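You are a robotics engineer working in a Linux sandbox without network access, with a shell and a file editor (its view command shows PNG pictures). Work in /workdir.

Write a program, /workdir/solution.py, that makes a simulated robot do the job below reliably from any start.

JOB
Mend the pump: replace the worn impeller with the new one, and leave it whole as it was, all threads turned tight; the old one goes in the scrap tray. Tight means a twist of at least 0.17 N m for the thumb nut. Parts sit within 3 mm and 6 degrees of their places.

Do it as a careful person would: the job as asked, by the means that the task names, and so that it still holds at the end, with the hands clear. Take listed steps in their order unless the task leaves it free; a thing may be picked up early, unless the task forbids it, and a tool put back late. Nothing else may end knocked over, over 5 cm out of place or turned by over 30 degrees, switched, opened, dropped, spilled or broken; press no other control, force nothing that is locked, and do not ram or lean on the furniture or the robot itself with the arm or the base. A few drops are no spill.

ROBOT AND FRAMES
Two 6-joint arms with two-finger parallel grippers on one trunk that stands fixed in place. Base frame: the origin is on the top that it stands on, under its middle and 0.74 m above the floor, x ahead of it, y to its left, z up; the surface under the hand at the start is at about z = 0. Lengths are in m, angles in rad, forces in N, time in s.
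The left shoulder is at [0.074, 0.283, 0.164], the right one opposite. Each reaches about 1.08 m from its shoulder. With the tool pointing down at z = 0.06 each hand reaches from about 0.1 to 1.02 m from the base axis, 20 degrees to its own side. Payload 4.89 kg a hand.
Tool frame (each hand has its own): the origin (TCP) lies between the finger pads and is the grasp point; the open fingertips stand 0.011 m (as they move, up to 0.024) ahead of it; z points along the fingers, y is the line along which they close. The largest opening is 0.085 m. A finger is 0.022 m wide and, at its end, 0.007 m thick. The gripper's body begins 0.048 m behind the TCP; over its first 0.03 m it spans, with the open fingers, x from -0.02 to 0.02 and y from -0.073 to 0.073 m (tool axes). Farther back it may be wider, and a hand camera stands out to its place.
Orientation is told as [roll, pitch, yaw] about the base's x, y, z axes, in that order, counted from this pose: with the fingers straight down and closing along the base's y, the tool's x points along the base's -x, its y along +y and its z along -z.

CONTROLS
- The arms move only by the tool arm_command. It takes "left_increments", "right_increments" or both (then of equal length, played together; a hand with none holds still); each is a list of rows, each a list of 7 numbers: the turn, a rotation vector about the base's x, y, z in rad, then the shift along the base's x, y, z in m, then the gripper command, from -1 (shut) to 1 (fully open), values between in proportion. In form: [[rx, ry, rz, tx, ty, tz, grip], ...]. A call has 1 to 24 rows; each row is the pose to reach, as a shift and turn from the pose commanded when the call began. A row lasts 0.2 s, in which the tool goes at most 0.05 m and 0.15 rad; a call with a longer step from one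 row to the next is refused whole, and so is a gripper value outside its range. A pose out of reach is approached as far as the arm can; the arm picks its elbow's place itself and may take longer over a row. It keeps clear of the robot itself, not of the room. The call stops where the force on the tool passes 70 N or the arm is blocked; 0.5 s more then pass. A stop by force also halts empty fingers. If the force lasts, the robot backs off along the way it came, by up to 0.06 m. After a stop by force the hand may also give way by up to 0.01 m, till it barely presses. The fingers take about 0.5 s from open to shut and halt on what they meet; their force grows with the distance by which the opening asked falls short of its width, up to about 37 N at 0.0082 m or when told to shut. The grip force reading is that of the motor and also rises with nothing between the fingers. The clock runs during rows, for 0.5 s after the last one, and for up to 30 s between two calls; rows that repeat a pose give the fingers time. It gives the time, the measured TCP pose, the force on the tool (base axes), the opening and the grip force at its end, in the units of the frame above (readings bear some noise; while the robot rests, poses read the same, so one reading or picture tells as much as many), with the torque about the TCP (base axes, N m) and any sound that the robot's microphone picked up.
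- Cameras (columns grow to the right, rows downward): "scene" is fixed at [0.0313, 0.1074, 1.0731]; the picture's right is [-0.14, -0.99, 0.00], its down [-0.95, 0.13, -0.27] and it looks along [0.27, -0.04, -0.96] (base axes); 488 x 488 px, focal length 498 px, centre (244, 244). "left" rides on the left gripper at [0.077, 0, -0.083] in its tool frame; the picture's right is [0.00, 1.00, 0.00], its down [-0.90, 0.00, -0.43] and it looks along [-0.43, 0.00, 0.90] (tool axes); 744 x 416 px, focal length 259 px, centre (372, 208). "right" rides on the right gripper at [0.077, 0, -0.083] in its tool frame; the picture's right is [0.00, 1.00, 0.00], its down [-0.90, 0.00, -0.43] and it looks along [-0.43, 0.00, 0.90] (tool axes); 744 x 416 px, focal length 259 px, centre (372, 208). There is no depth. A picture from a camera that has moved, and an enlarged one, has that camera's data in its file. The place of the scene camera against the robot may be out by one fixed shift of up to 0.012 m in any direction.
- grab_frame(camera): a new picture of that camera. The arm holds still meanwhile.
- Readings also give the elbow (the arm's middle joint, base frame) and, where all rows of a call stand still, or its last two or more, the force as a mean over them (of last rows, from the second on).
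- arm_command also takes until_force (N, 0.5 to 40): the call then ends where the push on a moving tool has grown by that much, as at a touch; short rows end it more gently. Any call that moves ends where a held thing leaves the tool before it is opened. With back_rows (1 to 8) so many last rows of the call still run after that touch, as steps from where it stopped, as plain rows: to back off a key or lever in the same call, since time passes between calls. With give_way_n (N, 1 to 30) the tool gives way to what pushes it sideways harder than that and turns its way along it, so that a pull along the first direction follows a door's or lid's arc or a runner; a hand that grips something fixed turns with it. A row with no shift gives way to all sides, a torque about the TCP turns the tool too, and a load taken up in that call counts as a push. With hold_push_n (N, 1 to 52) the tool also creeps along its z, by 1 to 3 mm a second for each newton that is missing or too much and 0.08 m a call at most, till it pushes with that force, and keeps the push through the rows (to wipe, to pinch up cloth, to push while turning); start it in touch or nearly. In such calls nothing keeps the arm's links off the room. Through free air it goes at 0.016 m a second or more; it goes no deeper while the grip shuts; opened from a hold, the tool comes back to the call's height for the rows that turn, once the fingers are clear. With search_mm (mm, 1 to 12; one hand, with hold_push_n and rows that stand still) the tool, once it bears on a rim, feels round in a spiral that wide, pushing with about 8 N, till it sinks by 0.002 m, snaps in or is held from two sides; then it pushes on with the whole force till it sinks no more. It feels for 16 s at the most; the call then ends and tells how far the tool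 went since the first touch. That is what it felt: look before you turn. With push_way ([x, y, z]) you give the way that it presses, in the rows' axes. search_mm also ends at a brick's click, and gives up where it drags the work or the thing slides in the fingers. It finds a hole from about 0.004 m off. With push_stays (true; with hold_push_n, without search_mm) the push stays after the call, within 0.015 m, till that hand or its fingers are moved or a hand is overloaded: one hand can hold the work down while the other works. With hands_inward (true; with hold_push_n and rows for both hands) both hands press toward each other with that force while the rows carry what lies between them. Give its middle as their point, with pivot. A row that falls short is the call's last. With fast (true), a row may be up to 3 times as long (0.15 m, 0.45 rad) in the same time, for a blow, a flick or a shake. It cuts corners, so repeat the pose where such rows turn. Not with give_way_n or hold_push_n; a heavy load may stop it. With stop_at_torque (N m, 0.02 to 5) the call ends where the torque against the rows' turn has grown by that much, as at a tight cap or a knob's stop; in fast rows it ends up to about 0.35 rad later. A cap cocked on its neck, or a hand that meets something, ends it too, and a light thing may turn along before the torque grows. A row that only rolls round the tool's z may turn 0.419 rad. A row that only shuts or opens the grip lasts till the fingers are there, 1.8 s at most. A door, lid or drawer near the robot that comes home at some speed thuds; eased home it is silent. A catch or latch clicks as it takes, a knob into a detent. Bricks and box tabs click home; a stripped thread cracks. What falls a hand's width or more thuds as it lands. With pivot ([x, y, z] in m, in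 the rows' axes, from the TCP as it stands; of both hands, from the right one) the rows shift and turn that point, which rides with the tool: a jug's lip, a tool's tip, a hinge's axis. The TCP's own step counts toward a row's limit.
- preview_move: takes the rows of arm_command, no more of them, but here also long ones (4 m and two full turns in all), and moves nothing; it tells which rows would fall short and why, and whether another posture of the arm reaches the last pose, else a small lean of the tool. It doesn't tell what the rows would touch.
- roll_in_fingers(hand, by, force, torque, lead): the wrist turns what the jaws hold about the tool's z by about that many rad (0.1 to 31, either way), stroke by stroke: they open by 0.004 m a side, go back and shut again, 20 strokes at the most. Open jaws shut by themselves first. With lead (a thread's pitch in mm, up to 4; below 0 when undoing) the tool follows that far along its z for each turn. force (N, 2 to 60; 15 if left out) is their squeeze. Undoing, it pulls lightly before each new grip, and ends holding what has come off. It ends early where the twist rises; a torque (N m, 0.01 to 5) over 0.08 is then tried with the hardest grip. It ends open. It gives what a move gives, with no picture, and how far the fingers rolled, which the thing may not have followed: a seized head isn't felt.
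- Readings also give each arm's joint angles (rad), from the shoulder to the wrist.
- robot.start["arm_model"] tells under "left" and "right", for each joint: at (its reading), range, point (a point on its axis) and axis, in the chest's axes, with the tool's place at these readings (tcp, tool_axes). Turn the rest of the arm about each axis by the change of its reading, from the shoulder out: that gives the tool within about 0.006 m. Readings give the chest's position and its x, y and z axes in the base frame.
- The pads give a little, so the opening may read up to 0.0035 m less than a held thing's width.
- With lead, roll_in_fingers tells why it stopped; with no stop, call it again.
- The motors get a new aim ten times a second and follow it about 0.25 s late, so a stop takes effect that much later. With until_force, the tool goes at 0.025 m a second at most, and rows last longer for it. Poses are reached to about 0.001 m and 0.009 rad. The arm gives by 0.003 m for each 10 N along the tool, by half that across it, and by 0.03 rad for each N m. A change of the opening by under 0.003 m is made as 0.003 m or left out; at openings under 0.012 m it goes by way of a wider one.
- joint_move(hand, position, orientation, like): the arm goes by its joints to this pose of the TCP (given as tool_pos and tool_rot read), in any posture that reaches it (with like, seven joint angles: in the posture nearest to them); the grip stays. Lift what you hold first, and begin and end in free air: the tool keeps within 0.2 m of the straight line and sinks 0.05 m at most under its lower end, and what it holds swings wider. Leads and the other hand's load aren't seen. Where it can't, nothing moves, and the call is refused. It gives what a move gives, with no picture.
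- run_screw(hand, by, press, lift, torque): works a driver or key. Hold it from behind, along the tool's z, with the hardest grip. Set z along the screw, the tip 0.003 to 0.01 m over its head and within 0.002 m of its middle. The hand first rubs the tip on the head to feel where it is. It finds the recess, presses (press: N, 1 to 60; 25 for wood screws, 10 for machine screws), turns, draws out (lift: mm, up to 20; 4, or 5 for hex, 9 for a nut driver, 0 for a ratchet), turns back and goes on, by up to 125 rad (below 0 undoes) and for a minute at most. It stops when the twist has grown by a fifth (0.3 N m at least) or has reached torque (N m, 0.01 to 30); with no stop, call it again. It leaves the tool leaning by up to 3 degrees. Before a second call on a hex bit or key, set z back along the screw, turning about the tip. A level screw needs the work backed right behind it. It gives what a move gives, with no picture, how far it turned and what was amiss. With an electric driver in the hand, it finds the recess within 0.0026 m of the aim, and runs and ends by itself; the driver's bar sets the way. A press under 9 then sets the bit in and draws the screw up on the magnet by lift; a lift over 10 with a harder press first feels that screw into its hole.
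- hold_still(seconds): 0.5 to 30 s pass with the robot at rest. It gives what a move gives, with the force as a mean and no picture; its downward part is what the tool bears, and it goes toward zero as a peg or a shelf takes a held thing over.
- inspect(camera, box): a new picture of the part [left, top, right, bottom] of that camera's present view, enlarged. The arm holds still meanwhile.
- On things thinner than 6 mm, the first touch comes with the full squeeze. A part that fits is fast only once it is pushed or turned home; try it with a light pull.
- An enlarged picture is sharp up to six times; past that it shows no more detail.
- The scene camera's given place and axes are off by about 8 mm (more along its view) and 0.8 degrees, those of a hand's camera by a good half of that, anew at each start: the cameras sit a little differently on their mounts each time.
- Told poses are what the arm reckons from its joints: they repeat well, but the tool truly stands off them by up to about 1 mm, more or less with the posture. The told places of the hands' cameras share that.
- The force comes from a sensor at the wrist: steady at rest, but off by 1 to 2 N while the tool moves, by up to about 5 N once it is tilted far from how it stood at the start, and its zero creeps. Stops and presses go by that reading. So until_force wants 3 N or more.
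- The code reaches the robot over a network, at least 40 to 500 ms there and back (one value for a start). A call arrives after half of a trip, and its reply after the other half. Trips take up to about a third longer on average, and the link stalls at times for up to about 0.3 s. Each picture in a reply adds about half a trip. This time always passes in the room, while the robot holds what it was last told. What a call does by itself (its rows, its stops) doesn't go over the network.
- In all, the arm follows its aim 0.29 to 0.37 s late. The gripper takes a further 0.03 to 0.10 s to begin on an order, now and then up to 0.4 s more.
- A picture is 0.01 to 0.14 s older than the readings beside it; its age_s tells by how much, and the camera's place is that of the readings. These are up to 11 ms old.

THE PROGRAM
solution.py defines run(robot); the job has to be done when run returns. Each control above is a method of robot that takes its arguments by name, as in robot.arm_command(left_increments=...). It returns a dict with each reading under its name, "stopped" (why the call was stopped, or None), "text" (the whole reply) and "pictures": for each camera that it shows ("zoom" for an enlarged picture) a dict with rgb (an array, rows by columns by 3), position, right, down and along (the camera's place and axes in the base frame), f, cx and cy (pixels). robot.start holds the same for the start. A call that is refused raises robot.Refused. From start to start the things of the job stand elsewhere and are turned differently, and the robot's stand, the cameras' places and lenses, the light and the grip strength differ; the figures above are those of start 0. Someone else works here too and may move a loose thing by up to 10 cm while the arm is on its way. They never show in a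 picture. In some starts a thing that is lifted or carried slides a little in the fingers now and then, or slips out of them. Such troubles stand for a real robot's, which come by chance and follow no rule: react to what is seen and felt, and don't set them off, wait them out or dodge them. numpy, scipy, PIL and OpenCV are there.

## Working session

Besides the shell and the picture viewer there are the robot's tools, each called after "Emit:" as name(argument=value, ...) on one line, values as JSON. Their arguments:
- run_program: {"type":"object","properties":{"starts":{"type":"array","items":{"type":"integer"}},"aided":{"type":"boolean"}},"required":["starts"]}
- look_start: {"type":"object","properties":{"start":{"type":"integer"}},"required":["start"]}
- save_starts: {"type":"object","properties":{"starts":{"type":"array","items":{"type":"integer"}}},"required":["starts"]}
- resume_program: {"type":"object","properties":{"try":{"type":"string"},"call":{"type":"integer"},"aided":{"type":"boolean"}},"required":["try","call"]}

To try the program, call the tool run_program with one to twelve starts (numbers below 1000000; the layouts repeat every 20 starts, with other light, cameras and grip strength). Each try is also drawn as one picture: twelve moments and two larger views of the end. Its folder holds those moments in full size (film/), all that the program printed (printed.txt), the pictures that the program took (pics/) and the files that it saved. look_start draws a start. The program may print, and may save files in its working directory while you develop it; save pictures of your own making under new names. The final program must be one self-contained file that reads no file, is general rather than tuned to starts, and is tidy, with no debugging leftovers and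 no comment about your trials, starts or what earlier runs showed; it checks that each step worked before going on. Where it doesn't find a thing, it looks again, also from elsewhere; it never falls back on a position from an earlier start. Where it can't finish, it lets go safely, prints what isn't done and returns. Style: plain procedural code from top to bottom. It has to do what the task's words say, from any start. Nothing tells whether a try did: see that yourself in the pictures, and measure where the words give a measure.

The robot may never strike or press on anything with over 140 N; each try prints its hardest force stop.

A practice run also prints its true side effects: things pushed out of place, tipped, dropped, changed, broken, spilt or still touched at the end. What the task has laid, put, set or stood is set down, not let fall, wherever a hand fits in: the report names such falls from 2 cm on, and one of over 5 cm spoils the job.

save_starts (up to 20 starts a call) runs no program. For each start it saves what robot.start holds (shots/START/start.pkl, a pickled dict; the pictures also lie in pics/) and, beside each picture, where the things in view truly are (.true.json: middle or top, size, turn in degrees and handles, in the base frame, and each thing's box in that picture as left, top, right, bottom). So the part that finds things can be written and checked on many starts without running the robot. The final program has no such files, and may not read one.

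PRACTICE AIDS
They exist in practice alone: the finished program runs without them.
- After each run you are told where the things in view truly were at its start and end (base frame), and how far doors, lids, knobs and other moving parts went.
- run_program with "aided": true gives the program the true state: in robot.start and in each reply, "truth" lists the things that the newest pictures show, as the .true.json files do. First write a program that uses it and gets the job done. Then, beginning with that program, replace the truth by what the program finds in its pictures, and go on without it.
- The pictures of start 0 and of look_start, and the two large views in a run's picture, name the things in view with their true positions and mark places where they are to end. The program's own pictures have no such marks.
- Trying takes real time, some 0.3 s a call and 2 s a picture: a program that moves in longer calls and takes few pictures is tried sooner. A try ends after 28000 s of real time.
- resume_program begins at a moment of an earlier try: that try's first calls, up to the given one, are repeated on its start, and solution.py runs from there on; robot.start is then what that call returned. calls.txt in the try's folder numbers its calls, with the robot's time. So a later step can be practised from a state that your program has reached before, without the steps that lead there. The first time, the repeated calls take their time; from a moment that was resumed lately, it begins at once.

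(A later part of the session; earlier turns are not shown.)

Emit:
run_program(starts=[0,3,41,46,47,48,51,53,55,56,49,45], aided=true)

```text
start 0: the program ran to its end; ended at 2600 s after 1542 calls; force stops 0; side effects: none; picture: runs/027_start0/film.png
truly, at the start (base frame, m): roof cooler pump middle [0.213, 0.062, 0.083], turned -113.0 degrees; new impeller middle [0.296, 0.264, 0.021], turned -8.0 degrees; pump cover middle [0.207, 0.064, 0.159], turned -113.0 degrees; thumb nut middle [0.221, 0.098, 0.167], turned -113.0 degrees; thumb nut middle [0.194, 0.031, 0.167], turned -113.0 degrees; pump strainer middle [0.207, 0.064, 0.167], turned -113.0 degrees; scrap top [0.257, -0.187, 0.004], turned -104.0 degrees; pump leaflet middle [0.577, 0.187, 0.133], turned -91.0 degrees
truly, at the end (base frame, m): roof cooler pump middle [0.212, 0.061, 0.083], turned -114.0 degrees; new impeller middle [0.206, 0.064, 0.149], turned 136.0 degrees; pump cover middle [0.207, 0.063, 0.159], turned 66.0 degrees; thumb nut middle [0.221, 0.096, 0.167], turned -31.0 degrees; thumb nut middle [0.192, 0.03, 0.167], turned -35.0 degrees; pump strainer middle [0.207, 0.063, 0.167], turned -113.0 degrees; worn impeller middle [0.255, -0.181, 0.016], turned -50.0 degrees; scrap top [0.257, -0.187, 0.004], turned -104.0 degrees
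Trouble plan: [np.str_('lift off the cover'), np.str_('put the cover'), np.str_('put the worn')]
Trouble: the nut slipped out of the fingers.
Trouble: the nut slipped out of the fingers.
Trouble: the right hand fell short of [ 0.556 -0.097  0.3  ].
Trouble: the cover slipped out of the fingers.
Trouble: the worn impeller slipped out of the fingers.
Trouble: the worn impeller slipped out of the fingers.
Trouble: the cover slipped out of the fingers.
Trouble: the nut slipped out of the fingers.
Th

start 3: the program ran to its end; ended at 4700 s after 2702 calls; force stops 0; side effects: none; picture: runs/027_start3/film.png
truly, at the start (base frame, m): roof cooler pump middle [0.578, -0.114, 0.083], turned 170.0 degrees; new impeller middle [0.567, -0.377, 0.021], turned -67.0 degrees; pump cover middle [0.579, -0.107, 0.159], turned 170.0 degrees; thumb nut middle [0.614, -0.113, 0.167], turned 170.0 degrees; thumb nut middle [0.543, -0.101, 0.167], turned 170.0 degrees; pump strainer middle [0.579, -0.107, 0.167], turned 170.0 degrees; scrap top [0.513, 0.175, 0.004], turned 110.0 degrees; scrap tray middle [0.513, 0.175, 0.011], turned 110.0 degrees; pump leaflet middle [0.305, -0.125, 0.133], turned 92.0 degrees; teapot crown middle [0.75, 0.19, 0.018], turned 96.0 degrees
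truly, at the end (base frame, m): roof cooler pump middle [0.579, -0.108, 0.083], turned 178.0 degrees; new impeller middle [0.579, -0.101, 0.149], turned 168.0 degrees; pump cover middle [0.58, -0.101, 0.159], turned 178.0 degrees; thumb nut middle [0.615, -0.103, 0.167], turned -145.0 degrees; thumb nut middle [0.549, -0.033, 0.011], turned 142.0 degrees; pump strainer middle [0.7, 0.06, 0.036], turned 1.0 degrees; worn impeller middle [0.513, 0.166, 0.016], turned 90.0 degrees; scrap top [0.513, 0.175, 0.004], turned 110.0 degrees; teapot crown middle [0.75, 0.19, 0.018], turned 96.0 degrees; scrap tray middle [0.513, 0.175, 0.011], turned 110.0 degrees
Trouble plan: [np.str_('tighten the first'), np.str_('fit the new'), np.str_('take off the strainer')]
Trouble: the strainer slipped out of the fingers.
Trouble: the new impeller slipped out of the fingers.
Trouble: the nut slipped out of the fingers.
Trouble: the right hand fell short of [0.197 0.145 0.45 ].
Trouble: the nut could not be taken.
Not done: dev cap
END 2703 4699.9 5400

start 41: the program ran to its end; ended at 998 s after 746 calls; force stops 0; side effects: none; picture: runs/027_start41/film.png
truly, at the start (base frame, m): roof cooler pump middle [0.22, -0.002, 0.083], turned -98.0 degrees; new impeller middle [0.177, 0.205, 0.017], turned -149.0 degrees; pump cover middle [0.214, -0.001, 0.159], turned -98.0 degrees; thumb nut middle [0.219, 0.035, 0.167], turned -98.0 degrees; thumb nut middle [0.209, -0.036, 0.167], turned -98.0 degrees; pump strainer middle [0.214, -0.001, 0.167], turned -98.0 degrees; scrap top [0.334, -0.204, 0.004], turned -121.0 degrees; pump leaflet middle [0.559, 0.003, 0.133], turned -84.0 degrees
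truly, at the end (base frame, m): roof cooler pump middle [0.219, -0.002, 0.083], turned -97.0 degrees; new impeller middle [0.177, 0.205, 0.017], turned -149.0 degrees; pump cover middle [0.46, 0.561, 0.009], turned 105.0 degrees; thumb nut middle [-0.019, 0.159, 0.013], turned -59.0 degrees; thumb nut middle [0.361, 0.14, 0.013], turned -72.0 degrees; pump strainer middle [0.48, 0.36, 0.036], turned -98.0 degrees; worn impeller middle [0.339, -0.201, 0.016], turned 155.0 degrees; scrap top [0.334, -0.204, 0.004], turned -121.0 degrees; scrap tray middle [0.334, -0.204, 0.011], turned -121.0 degrees; teapot crown middle [0.1, -0.24, 0.018], turned -84.0 degrees; pump leaflet middle [0.559, 0.003, 0.133], turned -84.0 degrees
Trouble plan: [np.str_('tighten the first'), np.str_('lift off the cover'), np.str_('put the worn')]
Trouble: the cover slipped out of the fingers.
Trouble: the worn impeller slipped out of the fingers.
Trouble: the left hand fell short of [ 0.322 -0.21   0.45 ].
Trouble: the left hand fell short of [ 0.322 -0.211  0.38 ].
Trouble: the left hand fell short of [ 0.322 -0.211  0.38 ].
Trouble: the left hand fell short of [ 0.322 -0.211  0.38 ].
Trouble: the left hand fell short of [ 0.322 -0.211

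start 46: the program ran to its end; ended at 1708 s after 1138 calls; force stops 0; side effects: none; picture: runs/027_start46/film.png
truly, at the start (base frame, m): roof cooler pump middle [0.336, 0.056, 0.083], turned -132.0 degrees; new impeller middle [0.335, 0.263, 0.021], turned -171.0 degrees; pump cover middle [0.331, 0.06, 0.159], turned -132.0 degrees; thumb nut middle [0.355, 0.087, 0.167], turned -132.0 degrees; thumb nut middle [0.307, 0.034, 0.167], turned -132.0 degrees; pump strainer middle [0.331, 0.06, 0.167], turned -132.0 degrees; scrap top [0.279, -0.224, 0.004], turned -103.0 degrees; pump leaflet middle [0.557, 0.082, 0.133], turned -90.0 degrees; scrap tray middle [0.279, -0.224, 0.011], turned -103.0 degrees
truly, at the end (base frame, m): roof cooler pump middle [0.336, 0.057, 0.083], turned -131.0 degrees; new impeller middle [0.302, 0.258, 0.021], turned -176.0 degrees; pump cover middle [0.31, 0.326, 0.018], turned -73.0 degrees; thumb nut middle [0.179, -0.08, 0.013], turned -107.0 degrees; thumb nut middle [0.5, 0.44, 0.013], turned 119.0 degrees; pump strainer middle [0.213, 0.119, 0.036], turned -133.0 degrees; worn impeller middle [0.331, 0.061, 0.149], turned -132.0 degrees; scrap top [0.279, -0.224, 0.004], turned -103.0 degrees
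Trouble plan: [np.str_('lift off the cover'), np.str_('put the worn'), np.str_('fit the new')]
Trouble: the cover slipped out of the fingers.
Trouble: the cover was not found.
Trouble: the cover was not found.
Trouble: the left hand fell short of [0.45 0.52 0.5 ].
Trouble: the left hand fell short of [0.45 0.52 0.5 ].
Not done: lift off the cover; put the worn impeller in the scrap tray; fit the new impeller; put the cover back; tighten the second nut; tighten the first nut; snap the strainer on

start 47: the program ran to its end; ended at 1958 s after 1390 calls; force stops 0; side effects: none; picture: runs/027_start47/film.png
truly, at the start (base frame, m): roof cooler pump middle [0.19, 0.012, 0.083], turned -151.0 degrees; new impeller middle [0.195, 0.192, 0.018], turned -96.0 degrees; pump cover middle [0.187, 0.017, 0.159], turned -151.0 degrees; thumb nut middle [0.219, 0.035, 0.167], turned -151.0 degrees; thumb nut middle [0.156, 0.0, 0.167], turned -151.0 degrees; pump strainer middle [0.187, 0.017, 0.167], turned -151.0 degrees; scrap top [0.291, -0.216, 0.004], turned -77.0 degrees; pump leaflet middle [0.576, 0.099, 0.133], turned -88.0 degrees; scrap tray middle [0.291, -0.216, 0.011], turned -77.0 degrees
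truly, at the end (base frame, m): roof cooler pump middle [0.191, 0.011, 0.083], turned -151.0 degrees; new impeller middle [0.189, 0.016, 0.149], turned -97.0 degrees; pump cover middle [0.189, 0.017, 0.159], turned -151.0 degrees; thumb nut middle [0.22, 0.034, 0.167], turned -32.0 degrees; thumb nut middle [0.157, -0.001, 0.167], turned -88.0 degrees; pump strainer middle [0.188, 0.016, 0.167], turned 44.0 degrees; worn impeller middle [0.291, -0.211, 0.016], turned -14.0 degrees; scrap top [0.291, -0.216, 0.004], turned -77.0 degrees
Trouble plan: [np.str_('put the worn'), np.str_('undo the first nut'), np.str_('take off the strainer')]
Trouble: the strainer slipped out of the fingers.
Trouble: the nut slipped out of the fingers.
Trouble: the worn impeller slipped out of the fingers.
The pump is mended.
END 1390 1957.4 2835

start 48: the program ran to its end; ended at 1839 s after 1388 calls; force stops 0; side effects: none; picture: runs/027_start48/film.png
truly, at the start (base frame, m): roof cooler pump middle [0.689, -0.036, 0.083], turned 25.0 degrees; new impeller middle [0.523, -0.19, 0.02], turned -61.0 degrees; pump cover middle [0.691, -0.042, 0.159], turned 25.0 degrees; thumb nut middle [0.659, -0.057, 0.167], turned 25.0 degrees; thumb nut middle [0.724, -0.027, 0.167], turned 25.0 degrees; pump strainer middle [0.691, -0.042, 0.167], turned 25.0 degrees; scrap top [0.524, 0.207, 0.004], turned 122.0 degrees; spares board middle [0.553, -0.333, 0.01], turned 96.0 degrees; scrap tray middle [0.524, 0.207, 0.011], turned 122.0 degrees; pump leaflet middle [0.277, 0.01, 0.133], turned 93.0 degrees
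truly, at the end (base frame, m): roof cooler pump middle [0.689, -0.037, 0.083], turned 25.0 degrees; new impeller middle [0.691, -0.043, 0.149], turned -45.0 degrees; pump cover middle [0.692, -0.043, 0.159], turned 25.0 degrees; thumb nut middle [0.659, -0.058, 0.167], turned -77.0 degrees; thumb nut middle [0.724, -0.028, 0.167], turned 108.0 degrees; pump strainer middle [0.692, -0.043, 0.167], turned -50.0 degrees; worn impeller middle [0.52, 0.215, 0.016], turned 131.0 degrees; scrap top [0.524, 0.207, 0.004], turned 122.0 degrees
Trouble plan: [np.str_('take off the strainer'), np.str_('put the worn'), np.str_('fit the new')]
Trouble: the strainer slipped out of the fingers.
Trouble: the worn impeller slipped out of the fingers.
Trouble: the new impeller slipped out of the fingers.
The pump is mended.
END 1388 1838.5 2791

start 51: the program ran to its end; ended at 1299 s after 899 calls; force stops 0; side effects: none; picture: runs/027_start51/film.png
truly, at the start (base frame, m): roof cooler pump middle [0.18, -0.088, 0.083], turned 82.0 degrees; new impeller middle [-0.104, -0.227, 0.021], turned -150.0 degrees; pump cover middle [0.186, -0.089, 0.159], turned 82.0 degrees; thumb nut middle [0.182, -0.124, 0.167], turned 82.0 degrees; thumb nut middle [0.191, -0.053, 0.167], turned 82.0 degrees; pump strainer middle [0.186, -0.089, 0.167], turned 82.0 degrees; scrap top [0.156, 0.165, 0.004], turned 33.0 degrees; teapot crown middle [0.382, 0.028, 0.018], turned 51.0 degrees
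truly, at the end (base frame, m): roof cooler pump middle [0.18, -0.089, 0.083], turned 84.0 degrees; new impeller middle [0.187, -0.089, 0.149], turned -8.0 degrees; pump cover middle [0.426, -0.023, 0.009], turned 125.0 degrees; thumb nut middle [0.5, 0.02, 0.013], turned 101.0 degrees; thumb nut middle [0.4, -0.1, 0.013], turned 82.0 degrees; pump strainer middle [0.361, 0.16, 0.036], turned -56.0 degrees; worn impeller middle [0.154, 0.162, 0.016], turned 62.0 degrees; scrap top [0.156, 0.165, 0.004], turned 33.0 degrees; pump leaflet middle [-0.212, 0.079, 0.133], turned 44.0 degrees
Trouble plan: [np.str_('put the cover'), np.str_('fit the new'), np.str_('undo the first nut')]
Trouble: the nut slipped out of the fingers.
Trouble: the new impeller slipped out of the fingers.
Trouble: the cover slipped out of the fingers.
Trouble: the left hand fell short of [0.45 0.52 0.5 ].
Trouble: the left hand fell short of [0.45 0.52 0.5 ].
Trouble: the left hand fell short of [0.45 0.52 0.5 ].
Trouble: the left hand fell short of [0.45 0.52 0.5 ].
Not done: put the cover back; tighten

start 53: the program ran to its end; ended at 1530 s after 995 calls; force stops 0; side effects: none; picture: runs/027_start53/film.png
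truly, at the start (base frame, m): roof cooler pump middle [0.257, 0.005, 0.083], turned -138.0 degrees; new impeller middle [0.305, 0.23, 0.021], turned 106.0 degrees; pump cover middle [0.253, 0.01, 0.159], turned -138.0 degrees; thumb nut middle [0.28, 0.034, 0.167], turned -138.0 degrees; thumb nut middle [0.226, -0.014, 0.167], turned -138.0 degrees; pump strainer middle [0.253, 0.01, 0.167], turned -138.0 degrees; scrap top [0.392, -0.185, 0.004], turned -76.0 degrees; pump leaflet middle [0.575, 0.151, 0.133], turned -90.0 degrees; scrap tray middle [0.392, -0.185, 0.011], turned -76.0 degrees; spares board middle [0.292, 0.288, 0.01], turned -107.0 degrees
truly, at the end (base frame, m): roof cooler pump middle [0.257, 0.003, 0.083], turned -139.0 degrees; new impeller middle [0.252, 0.008, 0.149], turned 136.0 degrees; pump cover middle [0.523, 0.367, 0.012], turned -7.0 degrees; thumb nut middle [0.501, -0.34, 0.013], turned -116.0 degrees; thumb nut middle [0.24, -0.2, 0.013], turned -116.0 degrees; pump strainer middle [0.081, 0.138, 0.036], turned -140.0 degrees; worn impeller middle [0.387, -0.179, 0.016], turned -82.0 degrees; scrap top [0.392, -0.185, 0.004], turned -76.0 degrees
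Trouble plan: [np.str_('put the worn'), np.str_('put the cover'), np.str_('fit the new')]
Trouble: the worn impeller slipped out of the fingers.
Trouble: the new impeller slipped out of the fingers.
Trouble: the right hand fell short of [ 0.45 -0.52  0.5 ].
Trouble: the right hand fell short of [ 0.45 -0.52  0.5 ].
Trouble: the right hand fell short of [ 0.45 -0.52  0.5 ].
Trouble: the right hand fell short of [ 0.45 -0.52  0.5 ].
Trouble: the cover slipped out of the fingers.
Not done: put the

start 55: the program ran to its end; ended at 3550 s after 2228 calls; force stops 0; side effects: none; picture: runs/027_start55/film.png
truly, at the start (base frame, m): roof cooler pump middle [0.177, 0.059, 0.083], turned -45.0 degrees; new impeller middle [0.21, 0.294, 0.021], turned -46.0 degrees; pump cover middle [0.173, 0.054, 0.159], turned -45.0 degrees; thumb nut middle [0.147, 0.08, 0.167], turned -45.0 degrees; thumb nut middle [0.198, 0.029, 0.167], turned -45.0 degrees; pump strainer middle [0.173, 0.054, 0.167], turned -45.0 degrees; scrap top [0.312, -0.224, 0.004], turned -119.0 degrees; pump leaflet middle [0.565, 0.079, 0.133], turned -90.0 degrees; scrap tray middle [0.312, -0.224, 0.011], turned -119.0 degrees
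truly, at the end (base frame, m): roof cooler pump middle [0.177, 0.06, 0.083], turned -46.0 degrees; new impeller middle [0.172, 0.056, 0.149], turned -22.0 degrees; pump cover middle [0.172, 0.056, 0.159], turned -46.0 degrees; thumb nut middle [0.147, 0.082, 0.167], turned 73.0 degrees; thumb nut middle [0.198, 0.03, 0.167], turned 112.0 degrees; pump strainer middle [0.172, 0.056, 0.167], turned -46.0 degrees; worn impeller middle [0.318, -0.22, 0.016], turned -116.0 degrees; scrap top [0.312, -0.224, 0.004], turned -119.0 degrees
Trouble plan: [np.str_('undo the first nut'), np.str_('put the worn'), np.str_('fit the new')]
Trouble: the nut slipped out of the fingers.
Trouble: the nut could not be taken.
Trouble: the nut could not be taken.
Trouble: the nut could not be passed to the other hand.
Trouble: the worn impeller slipped out of the fingers.
Trouble: the new impeller slipped out of the fingers.
The pump is mended.
END 2228 3550.0 4438

start 56: the program ran to its end; ended at 2614 s after 1902 calls; force stops 0; side effects: none; picture: runs/027_start56/film.png
truly, at the start (base frame, m): roof cooler pump middle [0.328, 0.017, 0.083], turned -101.0 degrees; new impeller middle [0.188, 0.295, 0.021], turned -95.0 degrees; pump cover middle [0.322, 0.019, 0.159], turned -101.0 degrees; thumb nut middle [0.328, 0.054, 0.167], turned -101.0 degrees; thumb nut middle [0.315, -0.017, 0.167], turned -101.0 degrees; pump strainer middle [0.322, 0.019, 0.167], turned -101.0 degrees; scrap top [0.282, -0.165, 0.004], turned -72.0 degrees; pump leaflet middle [0.558, 0.041, 0.133], turned -86.0 degrees
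truly, at the end (base frame, m): roof cooler pump middle [0.328, 0.017, 0.083], turned -101.0 degrees; new impeller middle [0.323, 0.018, 0.149], turned 131.0 degrees; pump cover middle [0.27, -0.063, 0.012], turned 61.0 degrees; thumb nut middle [0.559, -0.319, 0.013], turned -87.0 degrees; thumb nut middle [0.439, -0.28, 0.013], turned -93.0 degrees; pump strainer middle [0.161, 0.14, 0.036], turned -101.0 degrees; worn impeller middle [0.28, -0.16, 0.016], turned -60.0 degrees; scrap top [0.282, -0.165, 0.004], turned -72.0 degrees
Trouble plan: [np.str_('put the cover'), np.str_('tighten the first'), np.str_('fit the new')]
Trouble: the new impeller slipped out of the fingers.
Trouble: the cover slipped out of the fingers.
Trouble: the cover was not found.
Trouble: the cover was not found.
Trouble: the cover was not found.
Trouble: the cover was not found.
Not done: put the cover back; tighten the second nut; tighten the first nut; snap the strainer on; clear the hands.
END 1902 2614.2 3161

start 49: the program ran to its end; ended at 2532 s after 1740 calls; force stops 0; side effects: cp basket on the floor; picture: runs/027_start49/film.png
truly, at the start (base frame, m): roof cooler pump middle [0.654, -0.066, 0.083], turned 140.0 degrees; new impeller middle [0.633, -0.328, 0.021], turned -134.0 degrees; pump cover middle [0.658, -0.061, 0.159], turned 140.0 degrees; thumb nut middle [0.686, -0.085, 0.167], turned 140.0 degrees; thumb nut middle [0.631, -0.038, 0.167], turned 140.0 degrees; pump strainer middle [0.658, -0.061, 0.167], turned 140.0 degrees; scrap top [0.505, 0.17, 0.004], turned 56.0 degrees; pump leaflet middle [0.284, -0.028, 0.133], turned 90.0 degrees; scrap tray middle [0.505, 0.17, 0.011], turned 56.0 degrees; spares board middle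 [0.548, -0.388, 0.01], turned 85.0 degrees
truly, at the end (base frame, m): roof cooler pump middle [0.653, -0.065, 0.083], turned 140.0 degrees; new impeller middle [0.657, -0.06, 0.149], turned -63.0 degrees; pump cover middle [0.658, -0.06, 0.159], turned 139.0 degrees; thumb nut middle [0.685, -0.084, 0.167], turned 46.0 degrees; thumb nut middle [0.63, -0.037, 0.167], turned 24.0 degrees; pump strainer middle [1.26, 0.211, -0.698], turned 99.0 degrees; worn impeller middle [0.505, 0.175, 0.016], turned -90.0 degrees; scrap top [0.505, 0.17, 0.004], turned 56.0 degrees
Trouble plan: [np.str_('snap the'), np.str_('fit the new'), np.str_('take off the strainer')]
Trouble: the strainer slipped out of the fingers.
Trouble: the right hand fell short of [ 0.449 -0.104  0.3  ].
Trouble: the new impeller slipped out of the fingers.
Trouble: the strainer slipped out of the fingers.
Trouble: the strainer slipped out of the fingers.
Trouble: the strainer was not found.
Trouble: the strainer was not found.
Trouble: the strainer was not found.
Not done: snap the strainer o

start 45: the program ran to its end; ended at 1753 s after 1453 calls; force stops 0; side effects: none; picture: runs/027_start45/film.png
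truly, at the start (base frame, m): roof cooler pump middle [0.34, 0.043, 0.083], turned -67.0 degrees; new impeller middle [0.328, 0.219, 0.021], turned 6.0 degrees; pump cover middle [0.334, 0.041, 0.159], turned -67.0 degrees; thumb nut middle [0.32, 0.074, 0.167], turned -67.0 degrees; thumb nut middle [0.348, 0.008, 0.167], turned -67.0 degrees; pump strainer middle [0.334, 0.041, 0.167], turned -67.0 degrees; scrap top [0.306, -0.23, 0.004], turned -108.0 degrees; pump leaflet middle [0.555, 0.109, 0.133], turned -83.0 degrees; scrap tray middle [0.306, -0.23, 0.011], turned -108.0 degrees
truly, at the end (base frame, m): roof cooler pump middle [0.341, 0.046, 0.083], turned -67.0 degrees; new impeller middle [0.336, 0.043, 0.149], turned -2.0 degrees; pump cover middle [0.335, 0.043, 0.159], turned -67.0 degrees; thumb nut middle [0.321, 0.077, 0.167], turned -33.0 degrees; thumb nut middle [0.35, 0.01, 0.167], turned 19.0 degrees; pump strainer middle [0.336, 0.043, 0.167], turned -67.0 degrees; worn impeller middle [0.307, -0.227, 0.016], turned -89.0 degrees; scrap top [0.306, -0.23, 0.004], turned -108.0 degrees
Trouble plan: [np.str_('lift off the cover'), np.str_('put the cover'), np.str_('fit the new')]
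Trouble: the cover slipped out of the fingers.
Trouble: the new impeller slipped out of the fingers.
Trouble: the cover slipped out of the fingers.
The pump is mended.
END 1453 1753.1 2672
```

```bash
cd /workdir/dev; wc -l *.py; cat p1_motion.py
```

```text
    29 aid.py
   113 base.py
    15 build.py
    21 e1.py
    17 e2.py
    18 e3.py
    14 e4.py
    13 e5.py
    21 e6.py
    32 eA.py
    17 eB.py
    24 eC.py
   105 eD.py
    48 eE.py
    63 eF.py
     4 eG.py
    16 eH.py
     9 ed.py
    17 ex.py
    16 mont.py
   172 motion.py
    45 off.py
   376 p1_motion.py
   207 p2_vision.py
   163 p3_parts.py
    84 p3b_lying.py
   438 p4_handling.py
   494 p5_job.py
   108 p9_dev.py
    19 t1.py
     9 t10.py
    32 t11.py
    13 t12.py
    18 t13.py
    11 t14.py
    18 t15.py
    22 t16.py
    18 t17.py
    16 t18.py
    17 t19.py
    21 t2.py
    15 t20.py
    31 t21.py
     9 t22.py
     8 t23.py
    16 t24.py
    17 t25.py
     8 t3.py
     7 t4.py
    12 t5.py
    13 t6.py
    24 t7.py
    19 t8.py
    24 t9.py
     1 x1.py
    81 x2.py
    34 x3.py
    21 x4.py
  3253 total
"""Mend the pump: strip it down, swap the impeller and build it up again."""
from itertools import product
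from types import SimpleNamespace

import cv2
import numpy as np
from scipy import ndimage, optimize
from scipy.spatial.distance import cdist
from scipy.spatial.transform import Rotation

SIDE = {"left": 1, "right": -1}
OTHER = {"left": "right", "right": "left"}
UP = np.array([0.0, 0.0, 1.0])
STILL = np.zeros(3)
FINGERS_DOWN = Rotation.from_rotvec([0.0, np.pi, 0.0])
FINGER_LENGTH = 0.024
OPEN = 0.085
TRAVEL_Z = 0.38
CARRY_Z = 0.2
TWIST_LIMIT = 2.8
PATIENCE = 5000

state = SimpleNamespace()


class Trouble(Exception):
    """A step did not work."""


class OutOfReach(Trouble):
    """A hand did not get where it was sent."""


# ---------------------------------------------------------------- poses
# A pose is (point, yaw, lean): the tool points down, turned by yaw, and is then tipped by the rotation
# vector lean. Its twist is its yaw counted from where the last wrist joint is centred.

def wrap(angle, period=2 * np.pi):
    return (angle + period / 2) % period - period / 2


def heading(angle):
    return np.array([np.cos(angle), np.sin(angle)])


def bearing(vector):
    return np.arctan2(vector[1], vector[0])


def distance(a, b):
    return np.hypot(a[0] - b[0], a[1] - b[1])


def at(xy, z):
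    return np.array([xy[0], xy[1], z])


def upright(xy, z, yaw):
    return at(xy, z), yaw, STILL


def raised(pose, z):
    return at(pose[0], z), pose[1], pose[2]


def drawn_back(pose, by):
    return pose[0] - by * attitude(*pose[1:]).apply(UP), pose[1], pose[2]


def aloft(hand, pose, z):
    """The pose at height z over a pose, drawn in towards the arm's base where the arm is too short for that."""
    wrist = drawn_back(raised(pose, z), 0.242)[0] - at(arm_base(hand), 0.164)
    excess = np.hypot(*wrist[:2]) - np.hypot(np.sqrt(0.8 ** 2 - wrist[2] ** 2) + 0.0997, 0.1333)
    return at(pose[0][:2] - max(excess, 0.0) * heading(bearing(wrist)), z), pose[1], pose[2]


def way_in(hand, pose):
    """The poses through which the hand comes down to a pose, at last along its own axis."""
    start = drawn_back(pose, 0.16)
    return [aloft(hand, start, TRAVEL_Z), start, drawn_back(pose, 0.03)]


def attitude(yaw, lean):
    return Rotation.from_rotvec(lean) * Rotation.from_rotvec(UP * yaw) * FINGERS_DOWN


def lean_towards(direction):
    """The rotation vector that tips the vertical onto direction."""
    axis = np.cross(UP, direction)
    return axis * np.arctan2(np.linalg.norm(axis), direction[2]) / max(np.linalg.norm(axis), 1e-9)


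def yaw_and_lean(rotation):
    lean = lean_towards(rotation.apply(-UP))
    return bearing((Rotation.from_rotvec(-lean) * rotation).apply([-1.0, 0.0, 0.0])), lean


def arm_base(hand):
    return np.array([0.06, 0.42 * SIDE[hand]])


def neutral_yaw(hand, point):
    reach = point[:2] - arm_base(hand)
    return bearing(reach) + SIDE[hand] * np.arcsin(min(1.0, 0.1333 / np.linalg.norm(reach)))


def nearest_yaw(hand, point, yaw, period=2 * np.pi):
    """The equivalent of yaw that twists the wrist least."""
    return neutral_yaw(hand, point) + np.clip(wrap(yaw - neutral_yaw(hand, point), period), -TWIST_LIMIT, TWIST_LIMIT)


def as_pose(hand, point, tool):
    """The pose that gives the tool this rotation and twists the wrist least."""
    yaw, lean = yaw_and_lean(tool)
    neutral = neutral_yaw(hand, point - 0.242 * tool.apply(UP))
    return point, neutral + wrap(yaw - neutral), lean


def reading(hand, name):
    return state.reply[hand + "_" + name]


def position(hand):
    return np.array(reading(hand, "tool_pos"))


def orientation(hand):
    return Rotation.from_euler("xyz", reading(hand, "tool_rot")) * FINGERS_DOWN


def pose_of(hand):
    yaw, lean = yaw_and_lean(orientation(hand))
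    joints = reading(hand, "joint angles")
    rough = SIDE[hand] * (joints[6] - joints[0])
    return position(hand), rough + wrap(yaw - rough), lean


def tool_yaw(hand):
    return pose_of(hand)[1]


def twist(hand):
    return tool_yaw(hand) - neutral_yaw(hand, position(hand))


def upward_force(hand):
    return reading(hand, "wrist_force")[2]


def turning_torque(hand):
    return reading(hand, "torque")[2]


# ---------------------------------------------------------------- moves

def rows(hand, steps):
    return {hand + "_increments": [[*map(float, turn), *map(float, by), state.grip[hand]] for turn, by in steps]}


def send(hand, steps, **options):
    """Play (turn, shift) steps, counted from the pose last commanded; tell why the arm stopped, if it did."""
    state.reply = state.robot.arm_command(**rows(hand, steps), **options)
    stopped = state.reply["stopped"]
    for holder, part in state.load.items():
        if part and (holder == hand and "left the tool" in str(stopped) or reading(holder, "opening") < part.gripped / 2 - 0.001):
            state.load[holder], part.place, part.xy = None, "astray", position(holder)[:2]
            raise Trouble("the %s slipped out of the fingers" % part.name)
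    return stopped


def steps_to(hand, poses):
    steps = []
    for point, yaw, lean in poses:
        turn = (attitude(yaw, lean) * orientation(hand).inv()).as_rotvec()
        if abs(yaw - tool_yaw(hand) - turn[2]) > np.pi:
            turn *= 1 - 2 * np.pi / np.linalg.norm(turn)
        steps.append((turn, point - position(hand)))
    return steps


def arc(hand, start, end, count=None):
    """Poses from start to end along an arc round the arm's base; rows apart unless a count is given."""
    first, last = [np.array([distance(point, arm_base(hand)), bearing(point[:2] - arm_base(hand)), point[2], yaw, *lean])
                   for point, yaw, lean in (start, end)]
    change = last - first
    length = np.linalg.norm(change[:3] * [1, max(first[0], last[0]), 1])
    count = count or int(max(length / 0.045, np.linalg.norm(change[3:]) / 0.13)) + 1
    return [(at(arm_base(hand) + way[0] * heading(way[1]), way[2]), way[3], way[4:])
            for way in np.linspace(first, last, count + 1)[1:]]


def move(hand, pose):
    """Go to a pose through free air; a hand that doesn't get there goes back."""
    start = pose_of(hand)
    if np.linalg.norm(position(hand) - pose[0]) < 0.002 and abs(pose[1] - tool_yaw(hand)) > 0.3:
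        roll(hand, pose[1] - tool_yaw(hand))
    for _ in range(6):
        poses = arc(hand, pose_of(hand), pose)
        stopped = send(hand, steps_to(hand, poses[:24]))
        if stopped:
            raise Trouble(stopped)
        if len(poses) <= 24:
            break
    if np.linalg.norm(position(hand) - pose[0]) > 0.012 or abs(tool_yaw(hand) - pose[1]) > 0.1:
        send(hand, steps_to(hand, arc(hand, pose_of(hand), start)[:24]))
        raise OutOfReach("the %s hand fell short of %s" % (hand, np.round(pose[0], 3)))


def swing(hand, pose):
    """Try to move to a pose; tell whether the hand got there."""
    try:
        move(hand, pose)
    except OutOfReach:
        return False
    return True


def settle(hand, pose):
    """Go to a pose and take out what error is left."""
    for _ in range(4):
        move(hand, pose)
        if distance(position(hand), pose[0]) < 0.00025:
            break


def shift(hand, by, step=0.02, **options):
    count = int(np.clip(np.ceil(np.linalg.norm(by) / step), 1, 24))
    return send(hand, [(STILL, by * k / count) for k in range(1, count + 1)], **options)


def roll(hand, angle, rise=0.0, step=0.4, **options):
    count = int(np.clip(np.ceil(abs(angle) / step), 1, 24))
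    return send(hand, [(UP * angle * k / count, UP * rise * k / count) for k in range(1, count + 1)], **options)


def feel_to(hand, point, force=4.0):
    """Creep to a point till something is felt; tell how far short the hand ended."""
    way = point - position(hand)
    shift(hand, way, step=0.003, until_force=force)
    return (point - position(hand)) @ way / np.linalg.norm(way)


def touch_down(hand, lowest, force=4.0):
    """Sink till something is felt, to lowest at the most; give the height reached."""
    feel_to(hand, at(position(hand), lowest), force)
    return position(hand)[2]


def jaws(hand, width):
    state.grip[hand] = float(np.clip(width / 0.0425 - 1, -1, 1))
    send(hand, [(STILL, STILL)])
    return reading(hand, "opening")


def rise(hand, z=TRAVEL_Z):
    if position(hand)[2] < z - 0.01:
        move(hand, aloft(hand, pose_of(hand), z))


def travel(hand, pose):
    """Try to go to above a pose. A load is carried just over the pump's height where that way is free."""
    z = TRAVEL_Z
    if state.load[hand]:
        low = CARRY_Z + state.load[hand].hold
        start, end = aloft(hand, pose_of(hand), max(low, position(hand)[2])), aloft(hand, pose, low)
        if min(room(hand, way, pump=False) for way in arc(hand, start, end, 12)) > 0.01 and can_go(hand, start, end):
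            z = low
    rise(hand, z)
    return swing(hand, aloft(hand, pose, z))


def rest_pose(hand):
    corner = np.array([0.45, 0.52 * SIDE[hand]])
    return upright(corner, 0.5, neutral_yaw(hand, corner))


def rest(hand):
    if np.linalg.norm(position(hand) - rest_pose(hand)[0]) > 0.02:
        rise(hand)
        move(hand, rest_pose(hand))


def clear_hands():
    """Bring both hands to rest, first the one that has a free way."""
    for hand in SIDE:
        rise(hand)
    for hand in sorted(SIDE, key=lambda hand: not can_go(hand, rest_pose(hand))):
        rest(hand)


# ---------------------------------------------------------------- keeping clear
# Arms and obstacles are both modelled as balls: rows of (x, y, z, radius).

HAND_BALLS = np.array([[0, 0.03, -0.055, 0.03], [0, -0.03, -0.055, 0.03],
                       [0.08, 0.012, -0.095, 0.035], [0.08, -0.012, -0.095, 0.035]])


def rod(start, end, radius, count=12):
    return np.linspace([*start, radius], [*end, radius], count)


def arm_balls(hand, pose):
    """The arm from the shoulder to the hand camera."""
    point, turn = pose[0], attitude(*pose[1:])
    along = turn.apply(UP)
    wrist = point - 0.242 * along
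    swing = neutral_yaw(hand, wrist)
    ahead, inward = at(heading(swing), 0.0), at(heading(swing - SIDE[hand] * np.pi / 2), 0.0)
    link = np.cross(inward, along) * SIDE[hand]
    bend = wrist - 0.0997 * link / np.linalg.norm(link)
    shoulder, knuckle = at(arm_base(hand), 0.164), bend - 0.1333 * inward
    span = np.linalg.norm(knuckle - shoulder)
    raised = np.arctan2(knuckle[2] - shoulder[2], (knuckle - shoulder) @ ahead)
    raised += np.arccos(min(1.0, (0.425 ** 2 + span ** 2 - 0.3922 ** 2) / (2 * 0.425 * span)))
    elbow = shoulder + 0.425 * (ahead * np.cos(raised) + UP * np.sin(raised))
    return np.vstack([rod(shoulder + 0.137 * inward, elbow + 0.137 * inward, 0.055), rod(elbow, knuckle, 0.045),
                      rod(knuckle, bend, 0.045, 4), rod(bend, wrist, 0.045, 4), rod(wrist, point - 0.09 * along, 0.045, 5),
                      np.c_[point + turn.apply(HAND_BALLS[:, :3]), HAND_BALLS[:, 3]]])


def gap(balls, others):
    return (cdist(balls[:, :3], others[:, :3]) - balls[:, 3:] - others[:, 3]).min()


def obstacles(pump=True):
    """The leaflet, the robot's post, the strainer where it is put aside, and the pump."""
    balls = []
    for foot in (0, 4):
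        for k in np.linspace(0, 1, 14):
            balls.append(rod(*(state.leaflet[foot:foot + 2] * (1 - k) + state.leaflet[2:4] * k), 0.006, 18))
    balls.append(rod(UP * 0.02, UP * 0.6, 0.015, 30))
    if state.strainer.place == "aside":
        balls.append(rod(at(state.strainer.xy, 0.02), at(state.strainer.xy, 0.03), 0.06, 2))
    if pump:
        balls.append(rod(at(state.pump.xy, 0.03), at(state.pump.xy, 0.125), 0.06, 4))
    return np.vstack(balls)


def room(hand, pose, pump=True):
    """How far the arm at a pose is from the nearest obstacle. Its load counts too, but may come to the pump."""
    space, part = gap(arm_balls(hand, pose), obstacles(pump)), state.load[hand]
    if part:
        space = min(space, gap(np.array([[*drawn_back(pose, part.half - part.hold)[0], 0.8 * part.size]]), obstacles(False)))
    return space


def can_go(hand, *poses):
    """Whether the arm can get through these poses one after another without meeting the robot itself."""
    other_arm = arm_balls(OTHER[hand], pose_of(OTHER[hand]))[:12]
    if any(gap(arm_balls(hand, pose), other_arm) < 0 for pose in poses[-2:]):
        return False
    path = [pose_of(hand)]
    for pose in poses:
        path += arc(hand, path[-1], pose, min(6, 24 // len(poses)))
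    return "would fall short" not in state.robot.preview_move(**rows(hand, steps_to(hand, path[1:])))["text"]


def can_reach(hand, pose):
    """Whether the arm can travel to above a pose and come down onto it."""
    return can_go(hand, aloft(hand, pose_of(hand), max(position(hand)[2], TRAVEL_Z)), way_in(hand, pose)[0], pose)


def is_free(hand, pose):
    """Whether the hand can swing from where it is to a pose without coming near anything."""
    return min(room(hand, way) for way in arc(hand, pose_of(hand), pose, 10)) > 0.005 and can_go(hand, pose)


def approach(hand, pose):
    """Bring the hand to a pose, by a free swing if it is near and else from above; tell whether it got there."""
    above = position(hand)[2] - pose[0][2]
    near = above > -0.02 and distance(position(hand), pose[0]) < (0.25 if above < 0.08 else 0.1)
    if room(hand, pose) < 0.005:
        return False
    if near and is_free(hand, pose):
        return swing(hand, pose)
    return can_reach(hand, pose) and travel(hand, pose) and swing(hand, pose)
```

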